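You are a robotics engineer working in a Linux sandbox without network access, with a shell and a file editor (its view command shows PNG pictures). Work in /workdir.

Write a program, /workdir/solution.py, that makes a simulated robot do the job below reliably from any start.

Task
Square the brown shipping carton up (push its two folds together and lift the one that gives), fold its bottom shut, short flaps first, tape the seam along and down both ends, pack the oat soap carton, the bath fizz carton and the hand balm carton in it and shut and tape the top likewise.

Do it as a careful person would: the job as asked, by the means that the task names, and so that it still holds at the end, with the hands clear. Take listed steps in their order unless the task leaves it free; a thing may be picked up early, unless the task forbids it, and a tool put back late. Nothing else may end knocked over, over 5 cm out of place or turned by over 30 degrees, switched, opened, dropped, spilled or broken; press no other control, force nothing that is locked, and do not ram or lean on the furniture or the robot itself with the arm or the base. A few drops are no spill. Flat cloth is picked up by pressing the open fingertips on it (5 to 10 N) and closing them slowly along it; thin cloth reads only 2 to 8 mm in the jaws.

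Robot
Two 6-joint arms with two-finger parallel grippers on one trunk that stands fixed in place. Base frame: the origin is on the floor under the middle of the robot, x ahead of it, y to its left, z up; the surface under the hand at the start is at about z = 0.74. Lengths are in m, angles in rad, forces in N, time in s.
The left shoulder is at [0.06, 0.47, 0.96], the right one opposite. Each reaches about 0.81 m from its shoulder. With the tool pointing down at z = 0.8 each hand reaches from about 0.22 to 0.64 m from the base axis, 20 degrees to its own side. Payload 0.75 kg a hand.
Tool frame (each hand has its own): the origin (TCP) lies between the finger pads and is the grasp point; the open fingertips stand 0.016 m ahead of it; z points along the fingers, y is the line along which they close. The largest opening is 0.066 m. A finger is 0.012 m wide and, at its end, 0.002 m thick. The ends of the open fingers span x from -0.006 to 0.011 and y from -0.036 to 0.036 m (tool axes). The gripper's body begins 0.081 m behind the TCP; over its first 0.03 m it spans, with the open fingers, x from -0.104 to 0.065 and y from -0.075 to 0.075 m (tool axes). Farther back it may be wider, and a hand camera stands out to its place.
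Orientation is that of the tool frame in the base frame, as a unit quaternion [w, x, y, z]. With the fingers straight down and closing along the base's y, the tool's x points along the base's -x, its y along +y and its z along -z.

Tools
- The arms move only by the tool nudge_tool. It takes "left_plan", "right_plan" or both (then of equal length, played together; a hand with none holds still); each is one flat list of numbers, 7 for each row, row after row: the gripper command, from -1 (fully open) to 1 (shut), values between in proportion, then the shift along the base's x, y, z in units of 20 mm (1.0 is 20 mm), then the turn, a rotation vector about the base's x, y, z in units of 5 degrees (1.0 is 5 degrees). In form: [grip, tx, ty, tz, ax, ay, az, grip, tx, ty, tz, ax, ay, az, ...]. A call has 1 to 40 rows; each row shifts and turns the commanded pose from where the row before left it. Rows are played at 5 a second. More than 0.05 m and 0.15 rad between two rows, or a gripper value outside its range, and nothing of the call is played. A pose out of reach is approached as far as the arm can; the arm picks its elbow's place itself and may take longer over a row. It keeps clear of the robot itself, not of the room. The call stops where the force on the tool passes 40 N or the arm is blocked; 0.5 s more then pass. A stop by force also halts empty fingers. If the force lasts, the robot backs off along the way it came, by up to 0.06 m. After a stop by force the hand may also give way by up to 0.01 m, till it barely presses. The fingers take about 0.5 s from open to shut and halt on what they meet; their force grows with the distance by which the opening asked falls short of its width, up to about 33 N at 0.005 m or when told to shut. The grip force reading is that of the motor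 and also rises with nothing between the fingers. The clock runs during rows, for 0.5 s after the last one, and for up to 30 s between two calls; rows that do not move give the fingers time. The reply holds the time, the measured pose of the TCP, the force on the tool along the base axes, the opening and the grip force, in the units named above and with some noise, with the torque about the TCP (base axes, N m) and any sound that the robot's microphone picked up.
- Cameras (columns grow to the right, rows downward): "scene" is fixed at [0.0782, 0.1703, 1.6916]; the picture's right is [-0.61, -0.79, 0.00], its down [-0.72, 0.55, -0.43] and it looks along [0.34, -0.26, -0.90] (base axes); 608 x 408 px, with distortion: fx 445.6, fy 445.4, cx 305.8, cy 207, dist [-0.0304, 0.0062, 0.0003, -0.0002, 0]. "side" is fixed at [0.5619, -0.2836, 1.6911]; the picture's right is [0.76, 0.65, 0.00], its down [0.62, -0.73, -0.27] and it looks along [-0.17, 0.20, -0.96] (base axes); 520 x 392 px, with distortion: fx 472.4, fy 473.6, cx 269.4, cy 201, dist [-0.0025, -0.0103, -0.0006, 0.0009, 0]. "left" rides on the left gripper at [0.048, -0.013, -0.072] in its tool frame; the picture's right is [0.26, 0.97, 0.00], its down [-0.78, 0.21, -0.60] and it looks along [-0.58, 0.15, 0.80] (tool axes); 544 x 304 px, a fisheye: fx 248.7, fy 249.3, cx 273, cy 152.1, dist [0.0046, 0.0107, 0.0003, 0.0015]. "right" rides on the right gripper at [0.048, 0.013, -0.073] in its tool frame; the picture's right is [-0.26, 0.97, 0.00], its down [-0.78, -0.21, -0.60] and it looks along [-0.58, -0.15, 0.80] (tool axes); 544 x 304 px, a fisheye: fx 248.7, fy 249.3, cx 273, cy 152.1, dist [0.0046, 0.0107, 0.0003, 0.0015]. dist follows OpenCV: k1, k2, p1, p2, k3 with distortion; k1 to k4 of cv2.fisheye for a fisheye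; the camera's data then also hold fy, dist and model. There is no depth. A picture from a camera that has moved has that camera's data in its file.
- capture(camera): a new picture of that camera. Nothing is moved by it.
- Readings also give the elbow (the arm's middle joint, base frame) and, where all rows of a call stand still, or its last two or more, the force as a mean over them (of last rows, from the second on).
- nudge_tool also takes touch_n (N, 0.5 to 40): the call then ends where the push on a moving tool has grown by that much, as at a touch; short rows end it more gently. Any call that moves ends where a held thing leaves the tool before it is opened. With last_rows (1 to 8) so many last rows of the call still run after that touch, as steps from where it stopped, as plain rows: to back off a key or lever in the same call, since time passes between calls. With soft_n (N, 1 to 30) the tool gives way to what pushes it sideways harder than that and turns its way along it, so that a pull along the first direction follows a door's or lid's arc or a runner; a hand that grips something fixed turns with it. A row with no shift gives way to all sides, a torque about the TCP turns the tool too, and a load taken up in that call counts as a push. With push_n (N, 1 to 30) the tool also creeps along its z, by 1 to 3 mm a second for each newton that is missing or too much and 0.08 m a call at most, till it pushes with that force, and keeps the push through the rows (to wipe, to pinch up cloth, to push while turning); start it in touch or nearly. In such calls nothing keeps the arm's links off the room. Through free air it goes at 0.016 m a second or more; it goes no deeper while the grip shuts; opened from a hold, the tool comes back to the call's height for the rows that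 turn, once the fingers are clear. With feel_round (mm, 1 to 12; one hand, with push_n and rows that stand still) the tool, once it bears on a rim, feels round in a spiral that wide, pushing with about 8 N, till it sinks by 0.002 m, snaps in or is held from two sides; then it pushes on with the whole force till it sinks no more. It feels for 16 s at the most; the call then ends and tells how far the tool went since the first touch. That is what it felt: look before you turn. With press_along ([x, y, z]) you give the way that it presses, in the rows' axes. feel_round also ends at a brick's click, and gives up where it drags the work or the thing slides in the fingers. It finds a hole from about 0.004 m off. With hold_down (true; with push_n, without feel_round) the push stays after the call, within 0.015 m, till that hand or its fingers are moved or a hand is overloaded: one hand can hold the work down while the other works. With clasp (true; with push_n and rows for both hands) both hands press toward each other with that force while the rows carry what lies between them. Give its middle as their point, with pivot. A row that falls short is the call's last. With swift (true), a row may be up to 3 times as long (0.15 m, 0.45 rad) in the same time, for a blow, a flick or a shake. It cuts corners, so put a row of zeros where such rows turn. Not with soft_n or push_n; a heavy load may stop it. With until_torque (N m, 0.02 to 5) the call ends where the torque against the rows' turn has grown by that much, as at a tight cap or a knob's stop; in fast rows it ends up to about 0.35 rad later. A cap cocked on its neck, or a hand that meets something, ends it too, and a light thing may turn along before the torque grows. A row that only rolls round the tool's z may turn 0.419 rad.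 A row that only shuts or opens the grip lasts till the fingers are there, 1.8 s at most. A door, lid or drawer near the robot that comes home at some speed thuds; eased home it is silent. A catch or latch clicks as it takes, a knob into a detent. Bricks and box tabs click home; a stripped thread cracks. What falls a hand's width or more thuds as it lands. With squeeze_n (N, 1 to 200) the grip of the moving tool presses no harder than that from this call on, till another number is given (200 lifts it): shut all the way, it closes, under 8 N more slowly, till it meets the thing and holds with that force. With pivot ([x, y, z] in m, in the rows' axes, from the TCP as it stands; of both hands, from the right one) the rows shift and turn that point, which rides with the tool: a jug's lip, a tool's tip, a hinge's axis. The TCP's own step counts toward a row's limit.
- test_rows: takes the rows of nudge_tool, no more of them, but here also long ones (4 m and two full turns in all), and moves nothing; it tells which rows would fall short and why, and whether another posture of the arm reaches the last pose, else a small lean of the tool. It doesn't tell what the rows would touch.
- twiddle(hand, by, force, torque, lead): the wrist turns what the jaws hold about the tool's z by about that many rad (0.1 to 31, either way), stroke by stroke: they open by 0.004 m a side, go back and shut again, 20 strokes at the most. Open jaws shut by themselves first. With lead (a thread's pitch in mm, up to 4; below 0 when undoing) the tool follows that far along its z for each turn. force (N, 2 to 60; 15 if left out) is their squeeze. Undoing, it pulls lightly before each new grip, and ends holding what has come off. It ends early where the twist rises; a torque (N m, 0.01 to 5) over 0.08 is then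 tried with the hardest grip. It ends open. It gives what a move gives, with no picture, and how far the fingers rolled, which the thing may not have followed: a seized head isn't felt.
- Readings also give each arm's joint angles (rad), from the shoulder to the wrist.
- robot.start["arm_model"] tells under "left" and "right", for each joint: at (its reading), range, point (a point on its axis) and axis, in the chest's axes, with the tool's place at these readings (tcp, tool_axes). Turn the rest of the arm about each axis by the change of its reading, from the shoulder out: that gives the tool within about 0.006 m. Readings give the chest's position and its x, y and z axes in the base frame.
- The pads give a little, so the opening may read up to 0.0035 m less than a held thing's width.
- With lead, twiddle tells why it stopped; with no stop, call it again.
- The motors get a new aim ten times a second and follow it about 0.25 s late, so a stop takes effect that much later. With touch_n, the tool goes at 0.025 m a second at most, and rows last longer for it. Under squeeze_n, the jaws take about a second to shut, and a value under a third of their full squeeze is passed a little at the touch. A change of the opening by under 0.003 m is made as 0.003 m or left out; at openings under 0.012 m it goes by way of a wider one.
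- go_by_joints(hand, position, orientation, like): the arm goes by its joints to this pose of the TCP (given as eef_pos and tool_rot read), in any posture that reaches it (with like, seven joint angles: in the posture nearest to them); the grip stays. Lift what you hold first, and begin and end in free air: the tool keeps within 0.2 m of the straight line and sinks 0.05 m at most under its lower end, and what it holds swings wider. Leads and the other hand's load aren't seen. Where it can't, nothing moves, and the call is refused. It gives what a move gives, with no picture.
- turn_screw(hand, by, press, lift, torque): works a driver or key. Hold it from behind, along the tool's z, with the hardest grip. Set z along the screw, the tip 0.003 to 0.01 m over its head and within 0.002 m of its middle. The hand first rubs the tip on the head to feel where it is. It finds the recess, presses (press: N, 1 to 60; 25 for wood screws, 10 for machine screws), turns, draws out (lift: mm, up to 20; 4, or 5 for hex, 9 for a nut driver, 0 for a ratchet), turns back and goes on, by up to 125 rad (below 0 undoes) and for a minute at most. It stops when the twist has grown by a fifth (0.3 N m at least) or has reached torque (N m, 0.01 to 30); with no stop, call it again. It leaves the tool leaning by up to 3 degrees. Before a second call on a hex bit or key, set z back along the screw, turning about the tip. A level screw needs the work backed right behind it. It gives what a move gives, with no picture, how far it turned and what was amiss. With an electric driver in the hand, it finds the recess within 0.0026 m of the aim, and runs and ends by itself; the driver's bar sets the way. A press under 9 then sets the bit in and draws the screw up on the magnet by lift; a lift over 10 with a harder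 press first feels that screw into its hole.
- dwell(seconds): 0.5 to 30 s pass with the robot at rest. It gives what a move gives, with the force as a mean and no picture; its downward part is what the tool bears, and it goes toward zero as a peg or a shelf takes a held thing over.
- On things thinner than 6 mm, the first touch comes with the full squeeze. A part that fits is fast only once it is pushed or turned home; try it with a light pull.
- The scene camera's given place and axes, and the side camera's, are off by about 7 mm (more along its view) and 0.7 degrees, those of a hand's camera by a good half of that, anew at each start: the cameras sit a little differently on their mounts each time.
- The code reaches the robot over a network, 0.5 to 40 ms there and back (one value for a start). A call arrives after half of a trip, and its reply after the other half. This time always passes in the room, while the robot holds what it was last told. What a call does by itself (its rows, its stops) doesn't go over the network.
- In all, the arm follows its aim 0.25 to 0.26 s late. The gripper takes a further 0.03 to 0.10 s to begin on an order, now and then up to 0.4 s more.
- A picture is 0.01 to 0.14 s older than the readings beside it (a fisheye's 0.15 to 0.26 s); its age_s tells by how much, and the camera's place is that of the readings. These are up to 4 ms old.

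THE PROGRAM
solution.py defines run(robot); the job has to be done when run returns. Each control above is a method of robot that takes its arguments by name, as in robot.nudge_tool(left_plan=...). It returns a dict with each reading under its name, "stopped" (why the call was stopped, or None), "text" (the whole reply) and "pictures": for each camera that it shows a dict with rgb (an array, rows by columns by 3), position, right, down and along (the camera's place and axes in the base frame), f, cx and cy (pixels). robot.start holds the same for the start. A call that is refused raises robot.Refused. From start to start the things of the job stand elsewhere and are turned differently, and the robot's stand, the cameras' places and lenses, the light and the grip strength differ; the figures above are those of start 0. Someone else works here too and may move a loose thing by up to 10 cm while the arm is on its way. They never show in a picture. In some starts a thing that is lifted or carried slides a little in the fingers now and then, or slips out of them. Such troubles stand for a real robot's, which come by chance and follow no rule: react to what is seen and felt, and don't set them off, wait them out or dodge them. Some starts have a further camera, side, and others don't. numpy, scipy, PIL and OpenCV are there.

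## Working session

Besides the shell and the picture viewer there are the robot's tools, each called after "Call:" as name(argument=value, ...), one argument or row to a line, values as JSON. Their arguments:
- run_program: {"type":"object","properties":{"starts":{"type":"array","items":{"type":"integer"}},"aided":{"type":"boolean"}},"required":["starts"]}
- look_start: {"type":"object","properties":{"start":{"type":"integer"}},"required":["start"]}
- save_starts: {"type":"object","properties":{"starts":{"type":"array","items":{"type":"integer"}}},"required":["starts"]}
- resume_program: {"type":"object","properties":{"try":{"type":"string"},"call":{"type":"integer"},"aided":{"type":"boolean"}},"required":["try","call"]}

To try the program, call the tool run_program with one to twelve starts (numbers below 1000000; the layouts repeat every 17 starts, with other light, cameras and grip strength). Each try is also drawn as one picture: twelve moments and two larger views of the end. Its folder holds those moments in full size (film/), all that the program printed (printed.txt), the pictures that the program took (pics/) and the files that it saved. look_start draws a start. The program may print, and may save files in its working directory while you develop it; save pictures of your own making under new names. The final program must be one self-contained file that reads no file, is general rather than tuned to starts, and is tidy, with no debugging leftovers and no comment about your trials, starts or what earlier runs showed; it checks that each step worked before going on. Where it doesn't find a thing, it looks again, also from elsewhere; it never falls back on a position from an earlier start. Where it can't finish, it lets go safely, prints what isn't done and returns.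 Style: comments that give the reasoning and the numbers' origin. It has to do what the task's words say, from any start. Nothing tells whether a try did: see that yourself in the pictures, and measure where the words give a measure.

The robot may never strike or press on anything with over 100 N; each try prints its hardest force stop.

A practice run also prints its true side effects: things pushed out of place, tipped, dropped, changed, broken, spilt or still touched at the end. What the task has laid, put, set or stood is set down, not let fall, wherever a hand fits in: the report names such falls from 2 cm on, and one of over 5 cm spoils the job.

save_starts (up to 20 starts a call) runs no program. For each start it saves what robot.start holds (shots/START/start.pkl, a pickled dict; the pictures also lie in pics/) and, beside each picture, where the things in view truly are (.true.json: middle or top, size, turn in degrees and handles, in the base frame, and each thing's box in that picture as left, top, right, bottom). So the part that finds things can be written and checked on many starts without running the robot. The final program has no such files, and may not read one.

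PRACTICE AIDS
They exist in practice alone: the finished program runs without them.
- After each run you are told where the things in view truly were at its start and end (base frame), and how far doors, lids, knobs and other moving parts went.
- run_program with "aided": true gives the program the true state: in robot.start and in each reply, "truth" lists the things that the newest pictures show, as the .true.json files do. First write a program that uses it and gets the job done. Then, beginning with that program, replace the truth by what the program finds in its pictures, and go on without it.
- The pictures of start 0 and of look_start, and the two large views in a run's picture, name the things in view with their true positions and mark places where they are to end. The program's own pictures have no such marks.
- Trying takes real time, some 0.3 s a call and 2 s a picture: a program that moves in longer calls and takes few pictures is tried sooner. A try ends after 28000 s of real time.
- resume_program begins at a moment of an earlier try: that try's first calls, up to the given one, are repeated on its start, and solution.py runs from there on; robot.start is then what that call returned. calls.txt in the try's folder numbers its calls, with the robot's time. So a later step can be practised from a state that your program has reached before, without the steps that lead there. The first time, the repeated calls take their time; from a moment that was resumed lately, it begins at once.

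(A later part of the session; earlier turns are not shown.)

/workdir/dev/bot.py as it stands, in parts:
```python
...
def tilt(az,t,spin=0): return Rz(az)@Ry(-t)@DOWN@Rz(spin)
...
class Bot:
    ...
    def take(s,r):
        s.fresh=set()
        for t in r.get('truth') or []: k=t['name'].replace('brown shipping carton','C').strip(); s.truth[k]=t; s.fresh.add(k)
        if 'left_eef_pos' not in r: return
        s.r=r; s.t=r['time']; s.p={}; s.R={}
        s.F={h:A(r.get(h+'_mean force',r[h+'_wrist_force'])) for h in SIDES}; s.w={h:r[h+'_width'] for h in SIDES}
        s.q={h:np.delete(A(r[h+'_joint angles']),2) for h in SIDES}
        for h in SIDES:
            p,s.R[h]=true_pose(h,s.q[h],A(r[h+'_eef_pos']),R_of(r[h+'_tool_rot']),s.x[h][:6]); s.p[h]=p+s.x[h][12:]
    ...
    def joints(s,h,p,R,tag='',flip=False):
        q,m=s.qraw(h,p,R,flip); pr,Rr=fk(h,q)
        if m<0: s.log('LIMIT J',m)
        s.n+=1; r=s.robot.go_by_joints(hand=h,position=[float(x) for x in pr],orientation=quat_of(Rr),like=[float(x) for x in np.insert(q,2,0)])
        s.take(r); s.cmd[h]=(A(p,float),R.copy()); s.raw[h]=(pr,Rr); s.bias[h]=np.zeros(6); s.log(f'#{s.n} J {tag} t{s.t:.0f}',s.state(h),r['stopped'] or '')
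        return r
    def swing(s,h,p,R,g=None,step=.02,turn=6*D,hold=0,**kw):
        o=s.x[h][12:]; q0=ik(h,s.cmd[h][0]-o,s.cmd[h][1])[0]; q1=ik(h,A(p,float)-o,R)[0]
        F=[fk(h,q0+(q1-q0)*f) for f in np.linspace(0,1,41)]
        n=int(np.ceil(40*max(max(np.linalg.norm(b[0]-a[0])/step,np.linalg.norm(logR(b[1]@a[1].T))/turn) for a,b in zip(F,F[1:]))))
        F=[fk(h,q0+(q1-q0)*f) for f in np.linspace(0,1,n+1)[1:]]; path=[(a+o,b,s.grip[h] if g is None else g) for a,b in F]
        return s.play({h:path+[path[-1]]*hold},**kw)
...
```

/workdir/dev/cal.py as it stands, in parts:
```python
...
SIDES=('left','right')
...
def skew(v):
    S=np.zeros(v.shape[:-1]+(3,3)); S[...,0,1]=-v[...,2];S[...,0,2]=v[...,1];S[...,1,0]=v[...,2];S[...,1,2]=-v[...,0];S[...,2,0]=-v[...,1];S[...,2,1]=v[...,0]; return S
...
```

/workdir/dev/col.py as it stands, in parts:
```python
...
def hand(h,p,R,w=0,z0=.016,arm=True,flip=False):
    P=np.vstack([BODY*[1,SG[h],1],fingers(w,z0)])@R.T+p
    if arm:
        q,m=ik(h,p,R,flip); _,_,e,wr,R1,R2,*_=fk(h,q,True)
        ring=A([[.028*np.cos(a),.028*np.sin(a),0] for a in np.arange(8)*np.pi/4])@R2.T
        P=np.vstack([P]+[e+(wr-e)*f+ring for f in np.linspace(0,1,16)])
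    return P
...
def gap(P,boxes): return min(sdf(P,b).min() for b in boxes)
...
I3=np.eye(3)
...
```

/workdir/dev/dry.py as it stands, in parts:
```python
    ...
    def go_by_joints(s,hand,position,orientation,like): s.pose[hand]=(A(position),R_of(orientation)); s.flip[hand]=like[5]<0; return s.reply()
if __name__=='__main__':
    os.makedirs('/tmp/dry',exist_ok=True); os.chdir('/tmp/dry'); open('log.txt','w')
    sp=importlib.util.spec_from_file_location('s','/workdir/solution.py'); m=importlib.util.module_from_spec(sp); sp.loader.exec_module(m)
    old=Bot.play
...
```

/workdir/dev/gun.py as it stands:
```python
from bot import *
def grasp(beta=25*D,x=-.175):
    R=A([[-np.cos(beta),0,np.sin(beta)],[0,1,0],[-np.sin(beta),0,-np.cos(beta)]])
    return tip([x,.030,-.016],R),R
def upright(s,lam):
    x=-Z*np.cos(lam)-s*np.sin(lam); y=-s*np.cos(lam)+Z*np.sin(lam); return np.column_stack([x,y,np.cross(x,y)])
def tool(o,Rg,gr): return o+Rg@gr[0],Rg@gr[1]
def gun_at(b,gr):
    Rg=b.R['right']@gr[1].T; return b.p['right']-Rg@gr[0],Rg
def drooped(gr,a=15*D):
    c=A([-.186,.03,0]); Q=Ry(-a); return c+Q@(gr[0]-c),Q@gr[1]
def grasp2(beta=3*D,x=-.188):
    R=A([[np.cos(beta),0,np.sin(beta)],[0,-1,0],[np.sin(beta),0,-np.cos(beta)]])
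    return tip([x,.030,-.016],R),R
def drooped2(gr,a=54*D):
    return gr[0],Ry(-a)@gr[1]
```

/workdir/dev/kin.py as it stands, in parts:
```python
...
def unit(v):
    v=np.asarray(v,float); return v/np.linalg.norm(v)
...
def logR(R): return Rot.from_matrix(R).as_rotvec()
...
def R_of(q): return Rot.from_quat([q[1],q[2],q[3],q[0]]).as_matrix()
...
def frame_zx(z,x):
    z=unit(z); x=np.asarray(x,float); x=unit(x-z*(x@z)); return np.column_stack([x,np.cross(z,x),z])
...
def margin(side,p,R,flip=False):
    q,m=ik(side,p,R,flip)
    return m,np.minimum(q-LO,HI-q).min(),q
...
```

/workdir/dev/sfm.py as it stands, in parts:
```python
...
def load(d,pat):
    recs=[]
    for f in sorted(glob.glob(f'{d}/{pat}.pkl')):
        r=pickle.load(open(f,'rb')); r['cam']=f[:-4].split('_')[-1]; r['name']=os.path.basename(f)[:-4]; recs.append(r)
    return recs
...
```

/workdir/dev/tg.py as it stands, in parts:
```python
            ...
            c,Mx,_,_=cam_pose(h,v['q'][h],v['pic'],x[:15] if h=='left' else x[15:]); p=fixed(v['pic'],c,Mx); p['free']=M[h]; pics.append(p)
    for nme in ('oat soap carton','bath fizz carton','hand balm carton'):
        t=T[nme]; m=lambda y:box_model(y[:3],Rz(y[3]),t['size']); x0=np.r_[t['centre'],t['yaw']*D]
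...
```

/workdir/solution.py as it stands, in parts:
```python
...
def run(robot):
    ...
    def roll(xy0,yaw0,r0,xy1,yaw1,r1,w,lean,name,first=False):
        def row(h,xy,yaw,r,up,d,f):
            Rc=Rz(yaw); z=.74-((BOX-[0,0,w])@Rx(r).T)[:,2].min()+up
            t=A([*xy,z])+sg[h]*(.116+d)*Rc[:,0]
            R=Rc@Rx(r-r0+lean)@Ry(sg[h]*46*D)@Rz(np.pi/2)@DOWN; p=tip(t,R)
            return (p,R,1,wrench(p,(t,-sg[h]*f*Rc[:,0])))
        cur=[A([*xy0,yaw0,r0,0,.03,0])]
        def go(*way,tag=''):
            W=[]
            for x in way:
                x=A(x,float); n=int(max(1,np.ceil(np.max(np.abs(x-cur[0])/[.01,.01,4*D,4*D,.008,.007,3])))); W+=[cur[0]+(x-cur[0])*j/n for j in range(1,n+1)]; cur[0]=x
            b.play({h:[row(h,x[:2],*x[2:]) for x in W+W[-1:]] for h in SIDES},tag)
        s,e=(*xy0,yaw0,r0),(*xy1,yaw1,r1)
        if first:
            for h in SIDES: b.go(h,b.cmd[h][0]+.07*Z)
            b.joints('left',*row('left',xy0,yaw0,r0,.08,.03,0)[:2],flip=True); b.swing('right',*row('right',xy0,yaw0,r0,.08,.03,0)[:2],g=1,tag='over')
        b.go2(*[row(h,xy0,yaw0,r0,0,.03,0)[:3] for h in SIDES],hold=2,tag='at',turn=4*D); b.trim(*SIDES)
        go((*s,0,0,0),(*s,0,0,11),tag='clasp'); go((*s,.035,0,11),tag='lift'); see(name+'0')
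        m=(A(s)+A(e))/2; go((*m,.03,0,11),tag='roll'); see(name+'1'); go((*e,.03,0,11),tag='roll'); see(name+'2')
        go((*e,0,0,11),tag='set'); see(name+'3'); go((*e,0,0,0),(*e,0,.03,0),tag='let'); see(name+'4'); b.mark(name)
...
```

```bash
cd /workdir && python3 - <<'E'
s=open('solution.py').read()
s=s.replace("b.joints('left',*row('left',xy0,yaw0,r0,.08,.03,0)[:2],flip=True); b.swing('right',*row('right',xy0,yaw0,r0,.08,.03,0)[:2],g=1,tag='over')","for h in SIDES: b.joints(h,*row(h,xy0,yaw0,r0,.08,.03,0)[:2])")
s=s[:s.index("    roll(o,")]+"""    roll(o,(c['yaw']+2.4)*D,np.pi,(.37,-.15),-102*D,np.pi,.066,0,'p',True)
    roll((.37,-.15),-102*D,np.pi,(.37,-.15),-102*D,1.5*np.pi,.066,-45*D,'a')
    roll((.37,-.15),-102*D,1.5*np.pi,(.37,-.15),-102*D,2*np.pi,.066,-45*D,'b')
"""
open('solution.py','w').write(s)
E
cd dev && python3 dry.py | cut -c1-170; python3 - <<'E'
import pickle,numpy as np
for i in range(0,17,2):
    s=pickle.load(open(f'/workdir/shots/{i}/start.pkl','rb'))
    m=s['arm_model']['left']; J=m['joints'] if 'joints' in m else m
    print(i,s['chest position'],np.round(s['left_elbow'],3),list(s['pictures']),np.round(s['pictures']['scene']['position'],2), [np.round(j['point'],3).tolist() for j in J[:2]] if isinstance(J,list) else J.keys())
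E
```

```text
290 l: reach 172 joint 52 q5 22 dq 7 tab 186 plat 112 hh 281
291 r: reach 177 joint 51 q5 70 dq 3 tab 186 plat 231 hh 280
at l: reach 197 joint 45 q5 1 dq 48 tab 120 plat 59 | r: reach 126 joint 35 q5 79 dq 2 tab 120 plat 245 hh 312
clasp l: reach 178 joint 41 q5 1 dq 11 tab 120 plat 62 | r: reach 137 joint 35 q5 76 dq 1 tab 120 plat 233 hh 252
lift l: reach 173 joint 42 q5 5 dq 1 tab 127 plat 75 | r: reach 140 joint 37 q5 77 dq 1 tab 127 plat 235 hh 252
roll l: reach 151 joint 41 q5 11 dq 19 tab 150 plat 99 | r: reach 160 joint 43 q5 62 dq 5 tab 150 plat 181 hh 252
roll l: reach 91 joint 31 q5 31 dq 5 tab 150 plat 151 | r: reach 260 joint 39 q5 44 dq 4 tab 150 plat 121 hh 252
set l: reach 92 joint 28 q5 48 dq 1 tab 120 plat 172 | r: reach 339 joint 38 q5 42 dq 3 tab 120 plat 109 hh 252
let l: reach 94 joint 28 q5 48 dq 1 tab 120 plat 172 | r: reach 343 joint 36 q5 42 dq 1 tab 120 plat 104 hh 252
at l: reach 16 joint 4 q5 53 dq 5 tab 66 plat 183 | r: reach 255 joint 38 q5 48 dq 4 tab 66 plat 106 hh 312
clasp l: reach 3 joint -3 q5 92 dq 4 tab 66 plat 165 | r: reach 247 joint 44 q5 75 dq 1 tab 66 plat 128 hh 252
lift l: reach 3 joint -2 q5 94 dq 1 tab 73 plat 168 | r: reach 246 joint 45 q5 76 dq 1 tab 73 plat 135 hh 252
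roll l: reach 8 joint 5 q5 53 dq 6 tab 114 plat 195 | r: reach 251 joint 41 q5 46 dq 4 tab 114 plat 133 hh 252
roll l: reach 96 joint 34 q5 19 dq 18 tab 97 plat 115 | r: reach 339 joint 14 q5 29 dq 14 tab 97 plat 49 hh 252
set l: reach 181 joint 30 q5 22 dq 2 tab 67 plat 111 | r: reach 434 joint 12 q5 51 dq 3 tab 67 plat 36 hh 252
let l: reach 181 joint 30 q5 24 dq 1 tab 67 plat 111 | r: reach 434 joint 12 q5 58 dq 2 tab 67 plat 30 hh 252
at l: reach 15 joint 1 q5 24 dq 13 tab 34 plat 119 | r: reach 253 joint 17 q5 39 dq 9 tab 34 plat 34 hh 312
clasp l: reach 2 joint -7 q5 91 dq 5 tab 34 plat 149 | r: reach 245 joint 38 q5 73 dq 1 tab 34 plat 121 hh 252
lift l: reach 3 joint -6 q5 93 dq 1 tab 41 plat 153 | r: reach 246 joint 40 q5 73 dq 1 tab 41 plat 127 hh 252
roll l: reach 10 joint 2 q5 50 dq 6 tab 82 plat 181 | r: reach 254 joint 39 q5 43 dq 5 tab 82 plat 118 hh 252
roll l: reach 101 joint 31 q5 19 dq 17 tab 84 plat 112 | r: reach 348 joint 13 q5 31 dq 12 tab 84 plat 42 hh 252
set l: reach 179 joint 29 q5 23 dq 1 tab 54 plat 110 | r: reach 431 joint 11 q5 55 dq 3 tab 54 plat 36 hh 252
let l: reach 179 joint 29 q5 26 dq 1 tab 54 plat 110 | r: reach 431 joint 11 q5 61 dq 2 tab 54 plat 30 hh 252
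0 [0.0, -0.0, 0.9599] [0.162 0.376 1.233] ['scene', 'right', 'left', 'side'] [0.08 0.17 1.69] dict_keys(['at', 'range', 'point', 'axis', 'slides', 'tcp', 'tool_axes'])
2 [-0.0001, 0.0, 0.96] [0.181 0.293 1.178] ['scene', 'right', 'left', 'side'] [ 0.15 -0.42  1.75] dict_keys(['at', 'range', 'point', 'axis', 'slides', 'tcp', 'tool_axes'])
4 [0.0001, -0.0, 0.96] [0.134 0.339 1.226] ['scene', 'right', 'left', 'side'] [ 0.14 -1.26  1.09] dict_keys(['at', 'range', 'point', 'axis', 'slides', 'tcp', 'tool_axes'])
6 [0.0001, 0.0002, 0.96] [0.161 0.261 1.16 ] ['scene', 'right', 'left', 'side'] [ 0.04 -0.91  1.22] dict_keys(['at', 'range', 'point', 'axis', 'slides', 'tcp', 'tool_axes'])
8 [-0.0, -0.0, 0.9599] [0.157 0.382 1.237] ['scene', 'right', 'left', 'side'] [ 0.13 -0.79  1.2 ] dict_keys(['at', 'range', 'point', 'axis', 'slides', 'tcp', 'tool_axes'])
10 [0.0001, -0.0001, 0.9599] [0.145 0.362 1.233] ['scene', 'right', 'left', 'side'] [ 0.57 -0.23  1.72] dict_keys(['at', 'range', 'point', 'axis', 'slides', 'tcp', 'tool_axes'])
12 [-0.0001, 0.0001, 0.9599] [0.153 0.35  1.226] ['scene', 'right', 'left', 'side'] [0.13 0.93 1.37] dict_keys(['at', 'range', 'point', 'axis', 'slides', 'tcp', 'tool_axes'])
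14 [0.0, 0.0001, 0.9602] [0.173 0.313 1.197] ['scene', 'right', 'left', 'side'] [0.2  0.66 1.16] dict_keys(['at', 'range', 'point', 'axis', 'slides', 'tcp', 'tool_axes'])
16 [0.0001, 0.0002, 0.9601] [0.134 0.338 1.226] ['scene', 'right', 'left', 'side'] [ 0.08 -0.33  1.69] dict_keys(['at', 'range', 'point', 'axis', 'slides', 'tcp', 'tool_axes'])
```

```bash
cd /workdir/dev && cat > lay.py <<'E'
from col import *
import json,glob
def layout(i):
    T={}
    for f in glob.glob(f'/workdir/shots/{i}/pics/*.true.json'):
        d=json.load(open(f)); d=d if isinstance(d,list) else d.get('things',d.get('truth'))
        for t in d: T[t['name'].replace('brown shipping carton','C')]=t
    return T
def box(t,pad=0): return (A(t['centre']),Rz(t['yaw']*D),A(t['size'])+pad)
def gunboxes(t):
    R=Rz(t['yaw']*D); o=A([*t['centre'][:2],.768])+R@A([.1415,-.0505,0])
    return [(o+R@A(c),R,s) for c,s in (([-.0975,.0586,0],[.108,.108,.056]),([-.07,.005,0],[.165,.04,.056]),([-.225,.03,0],[.135,.02,.03]))]
if __name__=='__main__':
    for i in range(17):
        T=layout(i); f=lambda k:' '.join(f'{v*1e3:.0f}' for v in T[k]['centre'][:2])+f" {T[k]['yaw']:.0f}" if k in T else '-'
        g=[k for k in T if 'gun' in k][0]; o=[k for k in T if not k.startswith('C') and not any(w in k for w in('gun','oat','bath','balm','board'))]
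        print(i,'C',f('C'),'| gun',f(g),'| brd',f('green work board'),'| s',f('oat soap carton'),'f',f('bath fizz carton'),'b',f('hand balm carton'),[(k[-8:],f(k),T[k]['size']) for k in o])
E
python3 lay.py
```

```text
Traceback (most recent call last):
  File "/workdir/dev/lay.py", line 16, in <module>
    g=[k for k in T if 'gun' in k][0]; o=[k for k in T if not k.startswith('C') and not any(w in k for w in('gun','oat','bath','balm','board'))]
      ~~~~~~~~~~~~~~~~~~~~~~~~~~~~^^^
IndexError: list index out of range
```

```bash
cd /workdir/dev && ls ../shots/0/pics; head -c 500 ../shots/0/pics/*scene.true.json; grep -l gun ../shots/*/pics/*.true.json | wc -l
```

```text
000_left.json
000_left.png
000_left.true.json
000_right.json
000_right.png
000_right.true.json
000_scene.json
000_scene.png
000_scene.true.json
000_side.json
000_side.png
000_side.true.json
{"time_s": 0.0, "things": [{"name": "brown shipping carton", "centre": [0.375, -0.056, 0.742], "size": [0.22, 0.101, 0.004], "yaw": -86.0, "tilt": 0, "foot_top_z": [0.74, 0.743]}, {"name": "oat soap carton", "centre": [0.446, 0.166, 0.764], "size": [0.086, 0.052, 0.032], "yaw": 67.0, "tilt": 0, "foot_top_z": [0.748, 0.78], "box": [179, 248, 225, 284]}, {"name": "brown shipping carton inside", "top": [0.331, -0.059, 0.818], "size": [0.208, 0.138], "yaw": -86.0}, {"name": "bath fizz carton", "cent16
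```

```bash
cd /workdir/dev && sed -i "s/g=\[k for k in T if 'gun' in k\]\[0\]/g=([k for k in T if 'gun' in k]+['gun'])[0]/" lay.py && python3 lay.py
```

```text
0 C 375 -56 -86 | gun - | brd 377 207 67 | s 446 166 67 f 377 212 67 b 301 239 67 []
1 C 395 -142 -52 | gun - | brd - | s 567 205 145 f 507 147 145 b 465 78 145 []
2 C 308 -238 -69 | gun 328 -621 7 | brd 420 73 -76 | s 340 63 -76 f 423 69 -76 b 499 93 -76 [(' leaflet', '664 -302 -95', [0.42, 0.193, 0.265])]
3 C - | gun - | brd - | s 607 169 93 f 524 180 93 b 444 170 93 [(' leaflet', '715 -208 -79', [0.42, 0.193, 0.265])]
4 C - | gun 423 -605 6 | brd 414 127 71 | s 487 91 71 f 414 132 71 b 337 153 71 []
5 C - | gun - | brd 478 102 107 | s 558 116 107 f 475 106 107 b 400 78 107 []
6 C 362 -246 -79 | gun - | brd 394 74 -120 | s 330 123 -120 f 393 69 -120 b 465 32 -120 [(' leaflet', '665 -308 -90', [0.42, 0.193, 0.265])]
7 C 453 -164 -102 | gun - | brd 404 125 75 | s 479 94 75 f 404 130 75 b 325 146 75 [(' leaflet', '690 -206 -92', [0.42, 0.193, 0.265])]
8 C 401 -83 -76 | gun - | brd 480 284 -52 | s 410 243 -52 f 484 281 -52 b 545 334 -52 []
9 C 430 -189 -95 | gun 409 -575 1 | brd 369 152 149 | s 419 216 149 f 364 153 149 b 327 82 149 [(' leaflet', '692 -198 -106', [0.42, 0.193, 0.265])]
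10 C - | gun - | brd 403 219 -126 | s 345 274 -126 f 402 214 -126 b 470 171 -126 [(' leaflet', '720 -123 -75', [0.42, 0.193, 0.265])]
11 C 444 -161 -120 | gun - | brd 382 100 -73 | s 303 85 -73 f 386 95 -73 b 460 124 -73 [(' leaflet', '707 -169 -92', [0.42, 0.193, 0.265])]
12 C 453 -174 -102 | gun - | brd 462 114 -25 | s 420 45 -25 f 468 113 -25 b 497 188 -25 [(' leaflet', '766 -213 -106', [0.42, 0.193, 0.265])]
13 C - | gun - | brd 427 170 -63 | s 352 143 -63 f 432 166 -63 b 501 207 -63 []
14 C 431 -242 -113 | gun 474 -603 26 | brd 402 133 133 | s 467 181 133 f 397 136 133 b 342 77 133 []
15 C 343 -114 -117 | gun - | brd 424 189 -71 | s 345 173 -71 f 427 185 -71 b 501 215 -71 [(' leaflet', '610 -245 -89', [0.42, 0.193, 0.265])]
16 C 347 -189 -97 | gun - | brd 445 107 82 | s 523 86 82 f 444 112 82 b 364 119 82 [(' leaflet', '641 -271 -98', [0.42, 0.193, 0.265])]
```

```bash
cd /workdir && cat runs/005_start8/solution.py; cat dev/edge.py; cat dev/tcal.py | head -50; ls runs/005_start8 runs/004_start8 | head -90 | tr '\n' ' '
```

```text
import sys; sys.path.insert(0,'/workdir/dev')
from drv import *
def run(robot):
    b=Bot(robot); b.verbose=False
    rng=np.random.default_rng(1)
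    b.go2(([.3,.5,1.05],DOWN),([.3,-.5,1.05],DOWN))
    b.snap('side','a'); b.snap('scene','a')
    for h in SIDES:
        n=0; sg=-SG[h]
        while n<30:
            eye=A([rng.uniform(.22,.45),rng.uniform(-.15,.35) if h=='left' else rng.uniform(-.55,.05),rng.uniform(.95,1.2)])
            t=A([rng.uniform(.45,.65),rng.uniform(-.25,.05),.78])
            p,R=look_pose(h,eye,t,rng.uniform(.1,.35),Rz(rng.uniform(-1.3,1.3))@-X-Z*.5)
            m,j,q=margin(h,p,R)
            if m<.02 or j<.15 or p[0]>.5 or p[2]<.9 or abs(q[4])<.25 or abs(q[3])>1.7: continue
            try: b.joints(h,p,R)
            except robot.Refused as e: b.log('refused',e); continue
            b.go(h,hold=2); b.snap(h,f'k{n:02d}'); n+=1
            if n%6==0: b.snap('scene',f'g{h}{n}')
        b.joints(h,[.3,.5*sg,1.05],DOWN)
from kin import *
import cv2
from scipy.ndimage import map_coordinates
def prep(pic):
    """log colours, lightly smoothed; a mask of what is neither finger nor the lens's black rim"""
    if 'lab' in pic: return pic
    rgb=pic['rgb'].astype(np.float32); g=np.log(cv2.GaussianBlur(rgb,(0,0),.8)+12)
    pic['lab']=np.dstack([g.mean(2),2.5*(g[...,0]-g[...,2]),3*(g[...,0]+g[...,2]-2*g[...,1])/2]).astype(np.float32)
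    if 'free' not in pic: pic['free']=np.ones(rgb.shape[:2],np.uint8)
    return pic
def hidden(eye,P,quads,eps=.003):
    """quads: (n,3,3) corner, side, side"""
    if len(quads)==0: return np.zeros(len(P),bool)
    Q=A(quads); o,a,b=Q[:,0],Q[:,1],Q[:,2]; n=np.cross(a,b); d=P-eye; L=np.linalg.norm(d,axis=1)
    den=d@n.T; t=((o-eye)*n).sum(1)/np.where(np.abs(den)<1e-12,1e-12,den)
    H=eye+t[...,None]*d[:,None]-o; nn=(n*n).sum(1)
    s=(H*np.cross(b,n)).sum(2)/nn; r=(H*np.cross(n,a)).sum(2)/nn
    la,lb=np.linalg.norm(a,axis=1),np.linalg.norm(b,axis=1); m=.0008
    return ((t>0)&((1-t)*L[:,None]>eps)&(s*la>m)&((1-s)*la>m)&(r*lb>m)&((1-r)*lb>m)).any(1)
def box_model(c,R,size):
    h=A(size)/2; V=lambda *s:c+R@(h*s); E=[];Q=[]
    for a in (-1,1):
        for b in (-1,1): E+=[(V(-1,a,b),V(1,a,b)),(V(a,-1,b),V(a,1,b)),(V(a,b,-1),V(a,b,1))]
        Q+=[(V(a,-1,-1),R[:,1]*size[1],R[:,2]*size[2]),(V(-1,a,-1),R[:,0]*size[0],R[:,2]*size[2]),(V(-1,-1,a),R[:,0]*size[0],R[:,1]*size[1])]
    return A(E),Q
def samples(E,counts):
    k=np.repeat(np.arange(len(E)),counts); f=np.concatenate([.06+.88*(np.arange(n)+.5)/n for n in counts])[:,None]
    d=E[k,1]-E[k,0]; return E[k,0]+d*f,d/np.linalg.norm(d,axis=1,keepdims=True),k
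def profile(pic,P,T,reach):
    uv=project(pic,P); t=project(pic,P+T*1e-3)-uv; L=np.linalg.norm(t,axis=1); t/=L[:,None]+1e-9; n=t[:,::-1]*[1,-1]
    s=np.arange(-reach-1,reach+1.01,.5); acc=0; ok=1
    for a in (-2.,0,2.):
        m=(uv[:,None]+n[:,None]*s[None,:,None]+a*t[:,None]).astype(np.float32)
        acc=acc+cv2.remap(pic['lab'],m[...,0],m[...,1],cv2.INTER_LINEAR)/3
        ok=ok*cv2.remap(pic['free'],m[...,0],m[...,1],cv2.INTER_NEAREST)
    g=np.linalg.norm(acc[:,4:]-acc[:,:-4],axis=2)*(ok[:,4:]*ok[:,:-4])
    return uv,n,s[2:-2],g,ok[:,len(s)//2]>0,L
def fit(model,x0,sd,pics,reaches=(12,8,5,3,2.5),gap=.008,floor=.04):
    x=A(x0,float); sd=A(sd,float); free=np.flatnonzero(sd>0)
    for reach in reaches:
        E,Q=model(x); counts=np.maximum(2,(np.linalg.norm(E[:,1]-E[:,0],axis=1)/gap).astype(int))
        P,T,k=samples(E,counts); dP=[]
        for i in free:
            y=x.copy(); y[i]+=sd[i]*.01; dP.append((samples(model(y)[0],counts)[0]-P)/.01)
        Js=[];Gs=[];Ks=[]
        for pic in pics:
            prep(pic); vis=~hidden(pic['position'],P,Q)&((P-pic['position'])@pic['along']>.02)
            if vis.sum()<3: continue
            uv,n,s,g,ok,L=profile(pic,P[vis],T[vis],reach); ok&=L>.15
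            J=np.stack([((project(pic,P[vis]+d[vis]*.01)-uv)*n).sum(1)/.01 for d in dP],1)
            Js.append(J[ok]);Gs.append(g[ok]);Ks.append(k[vis][ok])
        if not Js: return x,0,0,None
        J,G,K=np.vstack(Js),np.vstack(Gs),np.concatenate(Ks)
        peak=np.zeros_like(G); peak[:,1:-1]=(G[:,1:-1]>=G[:,:-2])&(G[:,1:-1]>G[:,2:])&(G[:,:-2]>0)&(G[:,2:]>0)
        W=peak*np.clip((G-floor)/(G+.1),0,1); sub=np.zeros_like(G)
        sub[:,1:-1]=.25*(G[:,:-2]-G[:,2:])/np.minimum(G[:,:-2]-2*G[:,1:-1]+G[:,2:],-1e-6); S=s+np.clip(sub,-.25,.25)
        dx=np.zeros(len(free)); z=(x-A(x0))[free]/sd[free]
        for sg in np.geomspace(reach*.6,max(.8,reach*.2),6):
            w=W*np.exp(-.5*((S-(J@dx)[:,None])/sg)**2); tot=w.sum(1); tgt=(w*S).sum(1)/(tot+1e-9); w=tot/(tot+.15)/(sg*sg*4)
            H=J.T@(J*w[:,None])+np.eye(len(free)); dx=np.linalg.solve(H,J.T@(w*tgt)-z)
        x[free]+=dx*sd[free]
    hit=(W*np.exp(-.5*((S-(J@dx)[:,None])/1.2)**2)).max(1)
    out=np.zeros(len(x)); out[free]=np.sqrt(np.diag(np.linalg.inv(H)))*sd[free]
    return x,float((hit>.15).mean()) if len(hit) else 0.,len(hit),out
def draw(pic,EQ,scale=1.7,im=None,col=(0,0,255)):
    if im is None: im=cv2.resize(pic['rgb'][...,::-1],None,fx=scale,fy=scale,interpolation=cv2.INTER_CUBIC)
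    E,Q=EQ; P,T,k=samples(E,np.maximum(2,(np.linalg.norm(E[:,1]-E[:,0],axis=1)/.005).astype(int)))
    P=P[~hidden(pic['position'],P,Q)&((P-pic['position'])@pic['along']>.02)]
    if len(P):
      for u in project(pic,P): cv2.circle(im,tuple(int(round(c*16)) for c in (u+.5)*scale-.5),12,col,-1,cv2.LINE_AA,4)
    return im
def sheet(ims,cols,name='/workdir/v/m.png'):
    H=max(i.shape[0] for i in ims);W=max(i.shape[1] for i in ims)
    ims=[cv2.copyMakeBorder(i,0,H-i.shape[0],0,W-i.shape[1],0) for i in ims]
    while len(ims)%cols: ims.append(np.zeros_like(ims[0]))
    cv2.imwrite(name,np.vstack([np.hstack(ims[i:i+cols]) for i in range(0,len(ims),cols)]))
from cal import *
from sfm import load
import time,pickle
np.set_printoptions(precision=3,suppress=True,linewidth=170)
V=load('../runs/005_start8','k*')
t=time.time(); x,cov,n=calibrate(V,verbose=True); show(x); show(np.sqrt(np.diag(cov))); print(time.time()-t)
np.save('cal8.npy',x)
rng=np.random.default_rng(0)
def diff(x,y):
    for h,p,R,s in (('left',A([.4,.05,.8]),Rz(-1.2)@Ry(-.5)@DOWN,slice(0,6)),('right',A([.4,-.2,.8]),DOWN,slice(12,18))):
        q,_=ik(h,p,R); a=fk(h,q+x[s]); b=fk(h,q+y[s]); print('  ',h,((a[0]-b[0])*1e3).round(1),(logR(a[1]@b[1].T)/D).round(2),end='')
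    print()
for k in (8,8,8,12,12,12):
    idx=rng.choice(30,k,replace=False); W=[V[2*i+j] for i in idx for j in (0,1)]
    t=time.time(); y,_,n=calibrate(W); print(k,n,round(time.time()-t,1),end=''); diff(x,y)
# overlay truth
ims=[]
for v in [V[i] for i in (6,8,9,11,7,2)]:
    h=v['cam']; c,M,_,_=cam_pose(h,v['q'][h],v['pic'],x[:12] if h=='left' else x[12:]); pic=fixed(v['pic'],c,M)
    im=cv2.resize(pic['rgb'][...,::-1],None,fx=1.7,fy=1.7,interpolation=cv2.INTER_CUBIC)
    T={t['name']:t for w in V for t in w['truth']}
    def pts(P): 
        for u in project(pic,P): cv2.circle(im,tuple(int(k) for k in (u+.5)*1.7),2,(0,0,255),-1)
    for nme in ('oat soap carton','bath fizz carton','hand balm carton'):
        t=T[nme]; pts([A(t['centre'])+Rz(t['yaw']*D)@(A(t['size'])/2*[a,b,1]) for a in (-1,1) for b in (-1,1)])
    t=T['brown shipping carton']; pts([A(t['centre'])+Rz(t['yaw']*D)@A([a,b,.01]) for a in (-.11,.04,.26) for b in (-.125,-.05,.05,.125)])
    ims.append(im)
cv2.imwrite('../v/m.png',np.vstack([np.hstack(ims[i:i+2]) for i in (0,2,4)]))
runs/004_start8: a_side.pkl b_left.pkl b_right.pkl c_right.pkl c_scene.pkl calls.txt d0_scene.pkl d1_scene.pkl d2_scene.pkl e10_scene.pkl e20_scene.pkl e40_scene.pkl e5_scene.pkl e60_scene.pkl e80_scene.pkl e95_scene.pkl f_scene.pkl film film.png g_scene.pkl log.txt pics printed.txt solution.py  runs/005_start8: a_scene.pkl a_side.pkl ba.pk calls.txt film film.png gleft12_scene.pkl gleft18_scene.pkl gleft24_scene.pkl gleft30_scene.pkl gleft6_scene.pkl gright12_scene.pkl gright18_scene.pkl gright24_scene.pkl gright30_scene.pkl gright6_scene.pkl k00_left.pkl k00_right.pkl k01_left.pkl k01_right.pkl k02_left.pkl k02_right.pkl k03_left.pkl k03_right.pkl k04_left.pkl k04_right.pkl k05_left.pkl k05_right.pkl k06_left.pkl k06_right.pkl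 k07_left.pkl k07_right.pkl k08_left.pkl k08_right.pkl k09_left.pkl k09_right.pkl k10_left.pkl k10_right.pkl k11_left.pkl k11_right.pkl k12_left.pkl k12_right.pkl k13_left.pkl k13_right.pkl k14_left.pkl k14_right.pkl k15_left.pkl k15_right.pkl k16_left.pkl k16_right.pkl k17_left.pkl k17_right.pkl k18_left.pkl k18_right.pkl k19_left.pkl k19_right.pkl k20_left.pkl k20_right.pkl k21_left.pkl k21_right.pkl k22_left.pkl k22_right.pkl k23_left.pkl 
```

```bash
cd /workdir/dev && cat > sv.py <<'E'
from col import *
rng=np.random.default_rng(3)
prior=np.r_[[1.2*D]*3,[3*D]*3,[.002,.002,.003],[.3*D]*3,[.004]*3]
def look(h,eye,t,roll):
    c,M=MOUNT[h]; d=unit(M[:,2]*np.cos(.25)-M[:,1]*np.sin(.25))
    R=frame_zx(A(t)-A(eye),Rz(roll*D)@-X-Z*.5)@frame_zx(d,X).T
    return A(eye)-R@c,R
def G_(h,p,R,cam=True):
    q,_=ik(h,p,R); J=jac(h,q); c=p+R@MOUNT[h][0] if cam else p; J[:3]+=np.cross(J[3:].T,c-p).T
    S=np.eye(6); S[:3,3:]=-skew(c-A([.4,-.1,.75]))
    return np.hstack([J,np.kron(np.eye(2),R)*cam,np.eye(6,3),-S,-np.r_[c-A([.4,-.1,.75]),0,0,0][:,None]*cam])
LEAF=(A([.72,-.2,.87]),I3,[.44,.8,.29])
work={'left':[([.37,.0,.75],tilt(-85*D,35*D,-90*D)),([.3,-.1,.92],tilt(-66*D,35*D)),([.45,.15,.77],DOWN),([.35,-.02,.83],tilt(-90*D,80*D)),([.36,-.08,.95],tilt(-100*D,35*D))],
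 'right':[([.42,-.42,.75],tilt(95*D,22*D,90*D)),([.38,-.55,.77],Rz(.2)@DOWN),([.36,-.15,.78],Rz(1)@DOWN),([.36,-.25,.83],tilt(90*D,80*D)),([.36,-.2,.95],tilt(60*D,28*D,np.pi))]}
for h in SIDES:
    C=[]
    while len(C)<1500:
        eye=np.round([rng.uniform(.2,.46),rng.uniform(-.15,.42) if h=='left' else rng.uniform(-.62,.03),rng.uniform(.96,1.2)],2)
        kind=len(C)%3==0
        t=np.round([rng.uniform(.4,.48),rng.uniform(.12,.2) if h=='left' else rng.uniform(-.56,-.48),.74] if kind else [rng.uniform(.45,.58),rng.uniform(-.28,-.05),.74],2)
        roll=int(rng.integers(-8,9))*10; p,R=look(h,eye,t,roll); m,j,q=margin(h,p,R)
        if m<.03 or j<.25 or q[4]<.3 or abs(q[3])>1.7 or (kind and (eye[2]<1.08 or R[2,2]>-.7)): continue
        P=hand(h,p,R,.066)
        if P[:,2].min()<.9 or gap(P,[LEAF])<.02 or gap(P,[(A([0,0,1.]),I3,[.3,.5,1.2])])<.03: continue
        g=G_(h,p,R); w=np.r_[[1/.001]*3,[1/(.15*D)]*3]; C.append((eye,t,roll,kind,q,(g.T*w*w)@g))
    Wk=np.vstack([G_(h,A(p),R,False)*np.r_[1,1,1,.03,.03,.03][:,None] for p,R in work[h]])
    H0=np.diag(np.r_[prior**-2,[1e-2]*7])
    cost=lambda I:np.sqrt(np.trace(Wk@np.linalg.solve(H0+sum(C[i][5] for i in I),Wk.T))/5)
    pool=[[i for i,c in enumerate(C) if c[3]==(k<3)] for k in range(9)]; I=[p[k] for k,p in enumerate(pool)]
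    print(cost(I))
    for it in range(3):
        for k in range(9): I[k]=min((i for i in pool[k] if all(np.linalg.norm(C[i][0]-C[j][0])>.07 for j in I[:k]+I[k+1:])),key=lambda i:cost(I[:k]+[i]+I[k+1:]))
    print(h,cost(I)); q=ik(h,A([.3,.3*-SG[h],1.05]),DOWN)[0]
    while I:
        i=min(I,key=lambda i:np.abs(C[i][4]-q).sum()); I.remove(i); q=C[i][4]; print('   ',(*C[i][0].tolist(),*C[i][1][:2].tolist(),C[i][2]),',  #',(q/D).round())
E
python3 sv.py; python3 - <<'E'
import pickle,numpy as np
for i in range(0,17):
    s=pickle.load(open(f'/workdir/shots/{i}/start.pkl','rb'))
    print(i,s['left_eef_pos'],s['right_eef_pos'],np.round(s['left_tool_rot'],1),np.round(s['right_tool_rot'],1),np.round(s['arm_model']['left']['point'][1],3),np.round(s['arm_model']['right']['point'][1],3))
E
```

```text
0.0022196321941896583
left 0.0012509308903612484
    (0.21, 0.34, 1.16, 0.43, 0.19, 70) ,  # [  6. -42. 130.  38.  73.  47.]
    (0.28, 0.39, 0.98, 0.47, -0.16, 80) ,  # [ -8.   7. 135.  68.  82. -57.]
    (0.45, 0.4, 0.99, 0.49, -0.06, 30) ,  # [ -3.  33.  86.  57.  96. -38.]
    (0.32, 0.11, 0.98, 0.46, -0.22, -70) ,  # [ 50.  17.  97.  24.  37. -36.]
    (0.35, 0.07, 1.03, 0.51, -0.16, -70) ,  # [ 54.  28.  67.   2.  63. -15.]
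    (0.3, 0.18, 1.16, 0.46, 0.16, -70) ,  # [ 53.  17.  63. -13. 107.  -9.]
    (0.38, 0.03, 1.11, 0.41, 0.13, 60) ,  # [ 49.  31.  50.   5.  94. 111.]
    (0.39, -0.04, 1.11, 0.45, -0.21, 80) ,  # [ 50.  31.  64.  33.  49. 103.]
    (0.25, 0.31, 0.96, 0.51, -0.2, -70) ,  # [ 30. -18. 145.  67.  28. -96.]
0.0017590962949311968
right 0.0010980278259039623
    (0.35, -0.04, 1.01, 0.47, -0.07, 10) ,  # [52. 42. 50. -3. 90. 46.]
    (0.35, -0.15, 1.03, 0.49, -0.13, 80) ,  # [ 53.  28.  71. -18.  85. -11.]
    (0.41, -0.11, 1.09, 0.45, -0.5, -80) ,  # [ 48.  29.  55. -24. 109. 122.]
    (0.41, -0.16, 1.16, 0.46, -0.53, -80) ,  # [ 43.  19.  57. -21. 110. 116.]
    (0.39, -0.61, 1.17, 0.43, -0.49, -80) ,  # [-39.  10.  81.  34. 108.  41.]
    (0.23, -0.6, 0.99, 0.49, -0.05, -30) ,  # [-49.  10. 123.  39. 103. -73.]
    (0.21, -0.53, 0.96, 0.55, -0.2, 80) ,  # [ -39.  -40.  159.   52.   58. -142.]
    (0.21, -0.35, 0.99, 0.52, -0.12, -80) ,  # [ -3. -24. 161.  87.  53. -37.]
    (0.22, -0.28, 1.03, 0.5, -0.14, -80) ,  # [ 28. -32. 153.  69.  23.  15.]
0 [0.3781, 0.176, 1.0001] [0.2783, -0.0765, 1.0686] [-0.  0.  1.  0.] [-0. -0.  1. -0.] [0.06 0.47 0.  ] [ 0.06 -0.47  0.  ]
1 [0.3455, 0.0694, 1.0163] [0.3926, -0.2092, 1.01] [-0.  0.  1.  0.] [-0. -0.  1. -0.] [0.06 0.47 0.  ] [ 0.06 -0.47  0.  ]
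2 [0.3487, 0.0487, 0.9927] [0.4117, -0.3402, 0.9999] [-0.  0.  1.  0.] [-0. -0.  1. -0.] [0.06 0.47 0.  ] [ 0.06 -0.47  0.  ]
3 [0.2768, 0.082, 1.0511] [0.4015, -0.2663, 0.9746] [-0.  0.  1.  0.] [-0. -0.  1. -0.] [0.06 0.47 0.  ] [ 0.06 -0.47  0.  ]
4 [0.2767, 0.0829, 1.075] [0.4235, -0.291, 0.9933] [-0.  0.  1.  0.] [-0. -0.  1. -0.] [0.06 0.47 0.  ] [ 0.06 -0.47  0.  ]
5 [0.342, 0.085, 0.9976] [0.3781, -0.2326, 1.0065] [-0.  0.  1.  0.] [-0. -0.  1. -0.] [0.06 0.47 0.  ] [ 0.06 -0.47  0.  ]
6 [0.288, -0.0036, 0.9988] [0.4345, -0.4025, 1.076] [-0.  0.  1.  0.] [-0. -0.  1. -0.] [0.06 0.47 0.  ] [ 0.06 -0.47  0.  ]
7 [0.3377, 0.1014, 0.9854] [0.4198, -0.229, 0.9939] [-0.  0.  1.  0.] [-0. -0.  1. -0.] [0.06 0.47 0.  ] [ 0.06 -0.47  0.  ]
8 [0.3748, 0.1836, 1.007] [0.275, -0.087, 1.0737] [-0.  0.  1.  0.] [-0.  0.  1. -0.] [0.06 0.47 0.  ] [ 0.06 -0.47  0.  ]
9 [0.3467, 0.0629, 1.0123] [0.3725, -0.188, 0.97] [-0.  0.  1.  0.] [-0. -0.  1. -0.] [0.06 0.47 0.  ] [ 0.06 -0.47  0.  ]
10 [0.3281, 0.1288, 1.054] [0.3355, -0.1088, 0.9899] [-0.  0.  1.  0.] [-0. -0.  1. -0.] [0.06 0.47 0.  ] [ 0.06 -0.47  0.  ]
11 [0.3311, 0.1202, 1.0501] [0.3686, -0.1955, 1.0299] [-0.  0.  1.  0.] [-0. -0.  1. -0.] [0.06 0.47 0.  ] [ 0.06 -0.47  0.  ]
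12 [0.3335, 0.1153, 1.0161] [0.4012, -0.2045, 0.9944] [-0.  0.  1.  0.] [-0. -0.  1. -0.] [0.06 0.47 0.  ] [ 0.06 -0.47  0.  ]
13 [0.2713, 0.0988, 1.0654] [0.3134, -0.1623, 1.0599] [-0.  0.  1.  0.] [-0. -0.  1. -0.] [0.06 0.47 0.  ] [ 0.06 -0.47  0.  ]
14 [0.3449, 0.0728, 1.0254] [0.3953, -0.3247, 1.0732] [-0.  0.  1.  0.] [-0. -0.  1. -0.] [0.06 0.47 0.  ] [ 0.06 -0.47  0.  ]
15 [0.3857, 0.1565, 0.9671] [0.3758, -0.1806, 0.9911] [-0.  0.  1.  0.] [-0. -0.  1. -0.] [0.06 0.47 0.  ] [ 0.06 -0.47  0.  ]
16 [0.2775, 0.0801, 1.0567] [0.3487, -0.2295, 1.0743] [-0.  0.  1.  0.] [-0. -0.  1. -0.] [0.06 0.47 0.  ] [ 0.06 -0.47  0.  ]
```

View /workdir/shots/14/pics/000_scene.png

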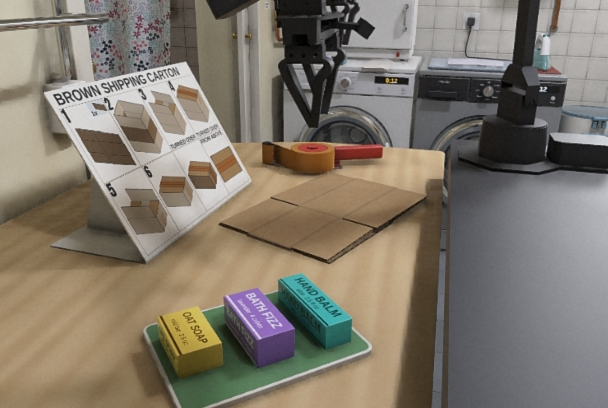

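```bash
cd /workdir/dev && python3 - <<'E'
from bot import *
for i in range(0,17,2):
    s=pickle.load(open(f'/workdir/shots/{i}/start.pkl','rb')); o=[]
    for h in SIDES:
        pic=s['pictures'][h]; R=R_of(s[h+'_tool_rot']); M=np.column_stack([pic['right'],pic['down'],pic['along']])
        o+=[(R.T@(pic['position']-A(s[h+'_eef_pos']))*1e3).round(1),logR(R.T@M).round(3)]
    print(i,*o,pic['rgb'].shape,round(pic['f']),pic['model'],round(pic['cx']),round(pic['cy']))
print({k:v for k,v in pic.items() if k!='rgb'}); print([k for k in s])
E
cat ../runs/0[23]*/log.txt | grep -o -E '(held thing|blocked|F passed|touch|out of reach|heard)[^|]*' | sed 's/[0-9.]\+/N/g' | cut -c1-170 | sort | uniq -c | sort -rn | head -20
for r in 010 012; do cat ../runs/${r}_start8/solution.py; done
```

```text
0 [ 47.8 -14.7 -73.3] [-0.544 -0.422  1.262] [ 47.6  13.2 -72.6] [-0.448 -0.583  1.76 ] (304, 544, 3) 249 fisheye 273 152
2 [ 46.8 -14.6 -73.7] [-0.546 -0.419  1.264] [ 48.   13.7 -72.6] [-0.45  -0.582  1.761] (304, 544, 3) 249 fisheye 273 152
4 [ 48.  -10.9 -73.4] [-0.545 -0.419  1.263] [ 49.3  12.7 -72.9] [-0.451 -0.583  1.761] (304, 544, 3) 249 fisheye 273 152
6 [ 47.5 -11.8 -73.1] [-0.543 -0.417  1.263] [ 48.7  13.4 -72.2] [-0.446 -0.582  1.759] (304, 544, 3) 249 fisheye 273 152
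8 [ 49.5 -11.4 -73.1] [-0.543 -0.419  1.266] [ 48.6  12.1 -72.5] [-0.447 -0.581  1.76 ] (304, 544, 3) 249 fisheye 273 152
10 [ 50.1 -13.8 -73.5] [-0.544 -0.418  1.264] [ 47.7  12.5 -72.7] [-0.449 -0.584  1.76 ] (304, 544, 3) 249 fisheye 273 152
12 [ 47.2 -11.8 -73.3] [-0.544 -0.415  1.263] [ 49.2  13.3 -72.4] [-0.446 -0.581  1.76 ] (304, 544, 3) 249 fisheye 273 152
14 [ 49.7 -14.2 -72.8] [-0.544 -0.419  1.263] [ 47.4  12.7 -72.4] [-0.449 -0.583  1.76 ] (304, 544, 3) 249 fisheye 273 152
16 [ 49.4 -14.  -72.9] [-0.544 -0.419  1.265] [ 47.9  12.8 -72.5] [-0.446 -0.584  1.76 ] (304, 544, 3) 249 fisheye 273 152
{'position': array([ 0.3016, -0.2164,  1.1473]), 'right': array([ 0.2549,  0.9669, -0.0108]), 'down': array([ 0.7835, -0.2   ,  0.5883]), 'along': array([ 0.5666, -0.1584, -0.8086]), 'f': 248.7, 'cx': 273.0, 'cy': 152.1, 'fy': 249.3, 'dist': array([0.0046, 0.0107, 0.0003, 0.0015]), 'model': 'fisheye', 'age_s': 0.24}
['stopped', 'text', 'time', 'left_eef_pos', 'left_tool_rot', 'left_wrist_force', 'left_ft_torque', 'left_width', 'left_grasp_force', 'left_joint angles', 'left_elbow', 'right_eef_pos', 'right_tool_rot', 'right_wrist_force', 'right_ft_torque', 'right_width', 'right_grasp_force', 'right_joint angles', 'right_elbow', 'chest position', 'chest axes', 'pictures', 'arm_model']
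     13 heard: rip
      8 F passed its limit at N N (t
      7 F passed its limit at N N (th
      4 heard: snap
      3 heard: rip, rip
      2 out of reach, approached as far as the arm can: row N (row N: the arm can't take that pose from this posture; short by N m and N rad)
      2 F passed its limit at N N (th right hand out of reach, approached as far as the arm can: row N (row N: joint N at its end (N is at the shoulder); short by N m and N rad)
      1 out of reach, approached as far as the arm can: row N (row N: joint N at its end (N is at the shoulder); short by N m and N rad)
      1 held thing left the tool; the commanded pose i
      1 held thing left the tool; the commanded pose 
import sys; sys.path.insert(0,'/workdir/dev')
from bot import *
def run(robot):
    b=Bot(robot,None,'/workdir/runs/008_start8/mark_fold.pk')
    o,yaw=b.mem['o'],b.mem['yaw']; eu=Rz(yaw)@X; ev=Rz(yaw)@Y
    P=lambda u,v,z:o+u*eu+v*ev+z*Z
    U=lambda h:(Rz(-yaw)@(b.p[h]+.016*b.R[h][:,2]-o)*1e3).round(1)
    RL=tilt(yaw,35*D,-90*D); RR=tilt(yaw+np.pi,22*D,90*D)
    L=lambda u,z:(tip(P(u,0,z),RL),RL,1); Rr=lambda u,z:(tip(P(u,0,z),RR),RR,1)
    b.go('left',*L(-.112,-.0005),step=.003,hold=2); b.log(U('left'))
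    for z in (.009,.011,.013):
        b.go('right',*Rr(.268,z),step=.005,hold=2); b.trim('right',tol=.0006); b.log(U('right'))
        b.go('right',*Rr(.245,z),step=.004,hold=2); b.log(U('left'),U('right'))
        b.go('right',*Rr(.20,z+.001),step=.004,hold=2); b.log(U('left'),U('right')); b.snap('right',f'a{z}')
        b.go('right',*Rr(.20,z+.03),step=.004,hold=2); b.log(U('left'),U('right')); b.snap('right',f'b{z}')
        if b.truth['C right wall']['now']>4: break
        b.go('right',*Rr(.20,z),step=.004)
        b.go('right',*Rr(.27,z+.005),step=.01)
import sys; sys.path.insert(0,'/workdir/dev')
from bot import *
def run(robot):
    b=Bot(robot,None,'/workdir/runs/011_start8/mark_sq.pk')
    o,yaw=b.mem['o'],b.mem['yaw']; eu=Rz(yaw)@X; ev=Rz(yaw)@Y
    P=lambda u,v,z:o+u*eu+v*ev+z*Z
    U=lambda h:(Rz(-yaw)@(b.p[h]+.016*b.R[h][:,2]-o)*1e3).round(1)
    RL=tilt(yaw,35*D,-90*D); RR=tilt(yaw+np.pi,45*D,90*D)
    L=lambda u,z:(tip(P(u,0,z),RL),RL,1); Rr=lambda u,z,R=RR:(tip(P(u,0,z),R),R,1)
    def arc(th,pre=0,r=.15):
        t=th*D
        return Rr(.10+r*np.cos(t)+.003-pre,.0035+r*np.sin(t)-.003)
    b.go('right',*arc(84,.003),step=.004,hold=1)
    b.path('left',[L(-.14,.03),L(-.25,.25)]); b.snap('scene','a')
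    def sweep(a,c):
        b.path('right',[arc(t) for t in np.linspace(a,c,int(abs(c-a)/3)+1)[1:]],hold=1); b.log(U('right')); b.snap('scene',f'a{c}')
    sweep(84,105); sweep(105,125)
    b.mark('o125')
    sweep(125,145); sweep(145,160)
    b.mark('o160')
    sweep(160,125)
    b.path('right',[arc(t,-.01,.16) for t in np.linspace(125,50,26)[1:]],hold=1); b.snap('scene','r'); b.dwell(10); b.snap('scene','r2')
```

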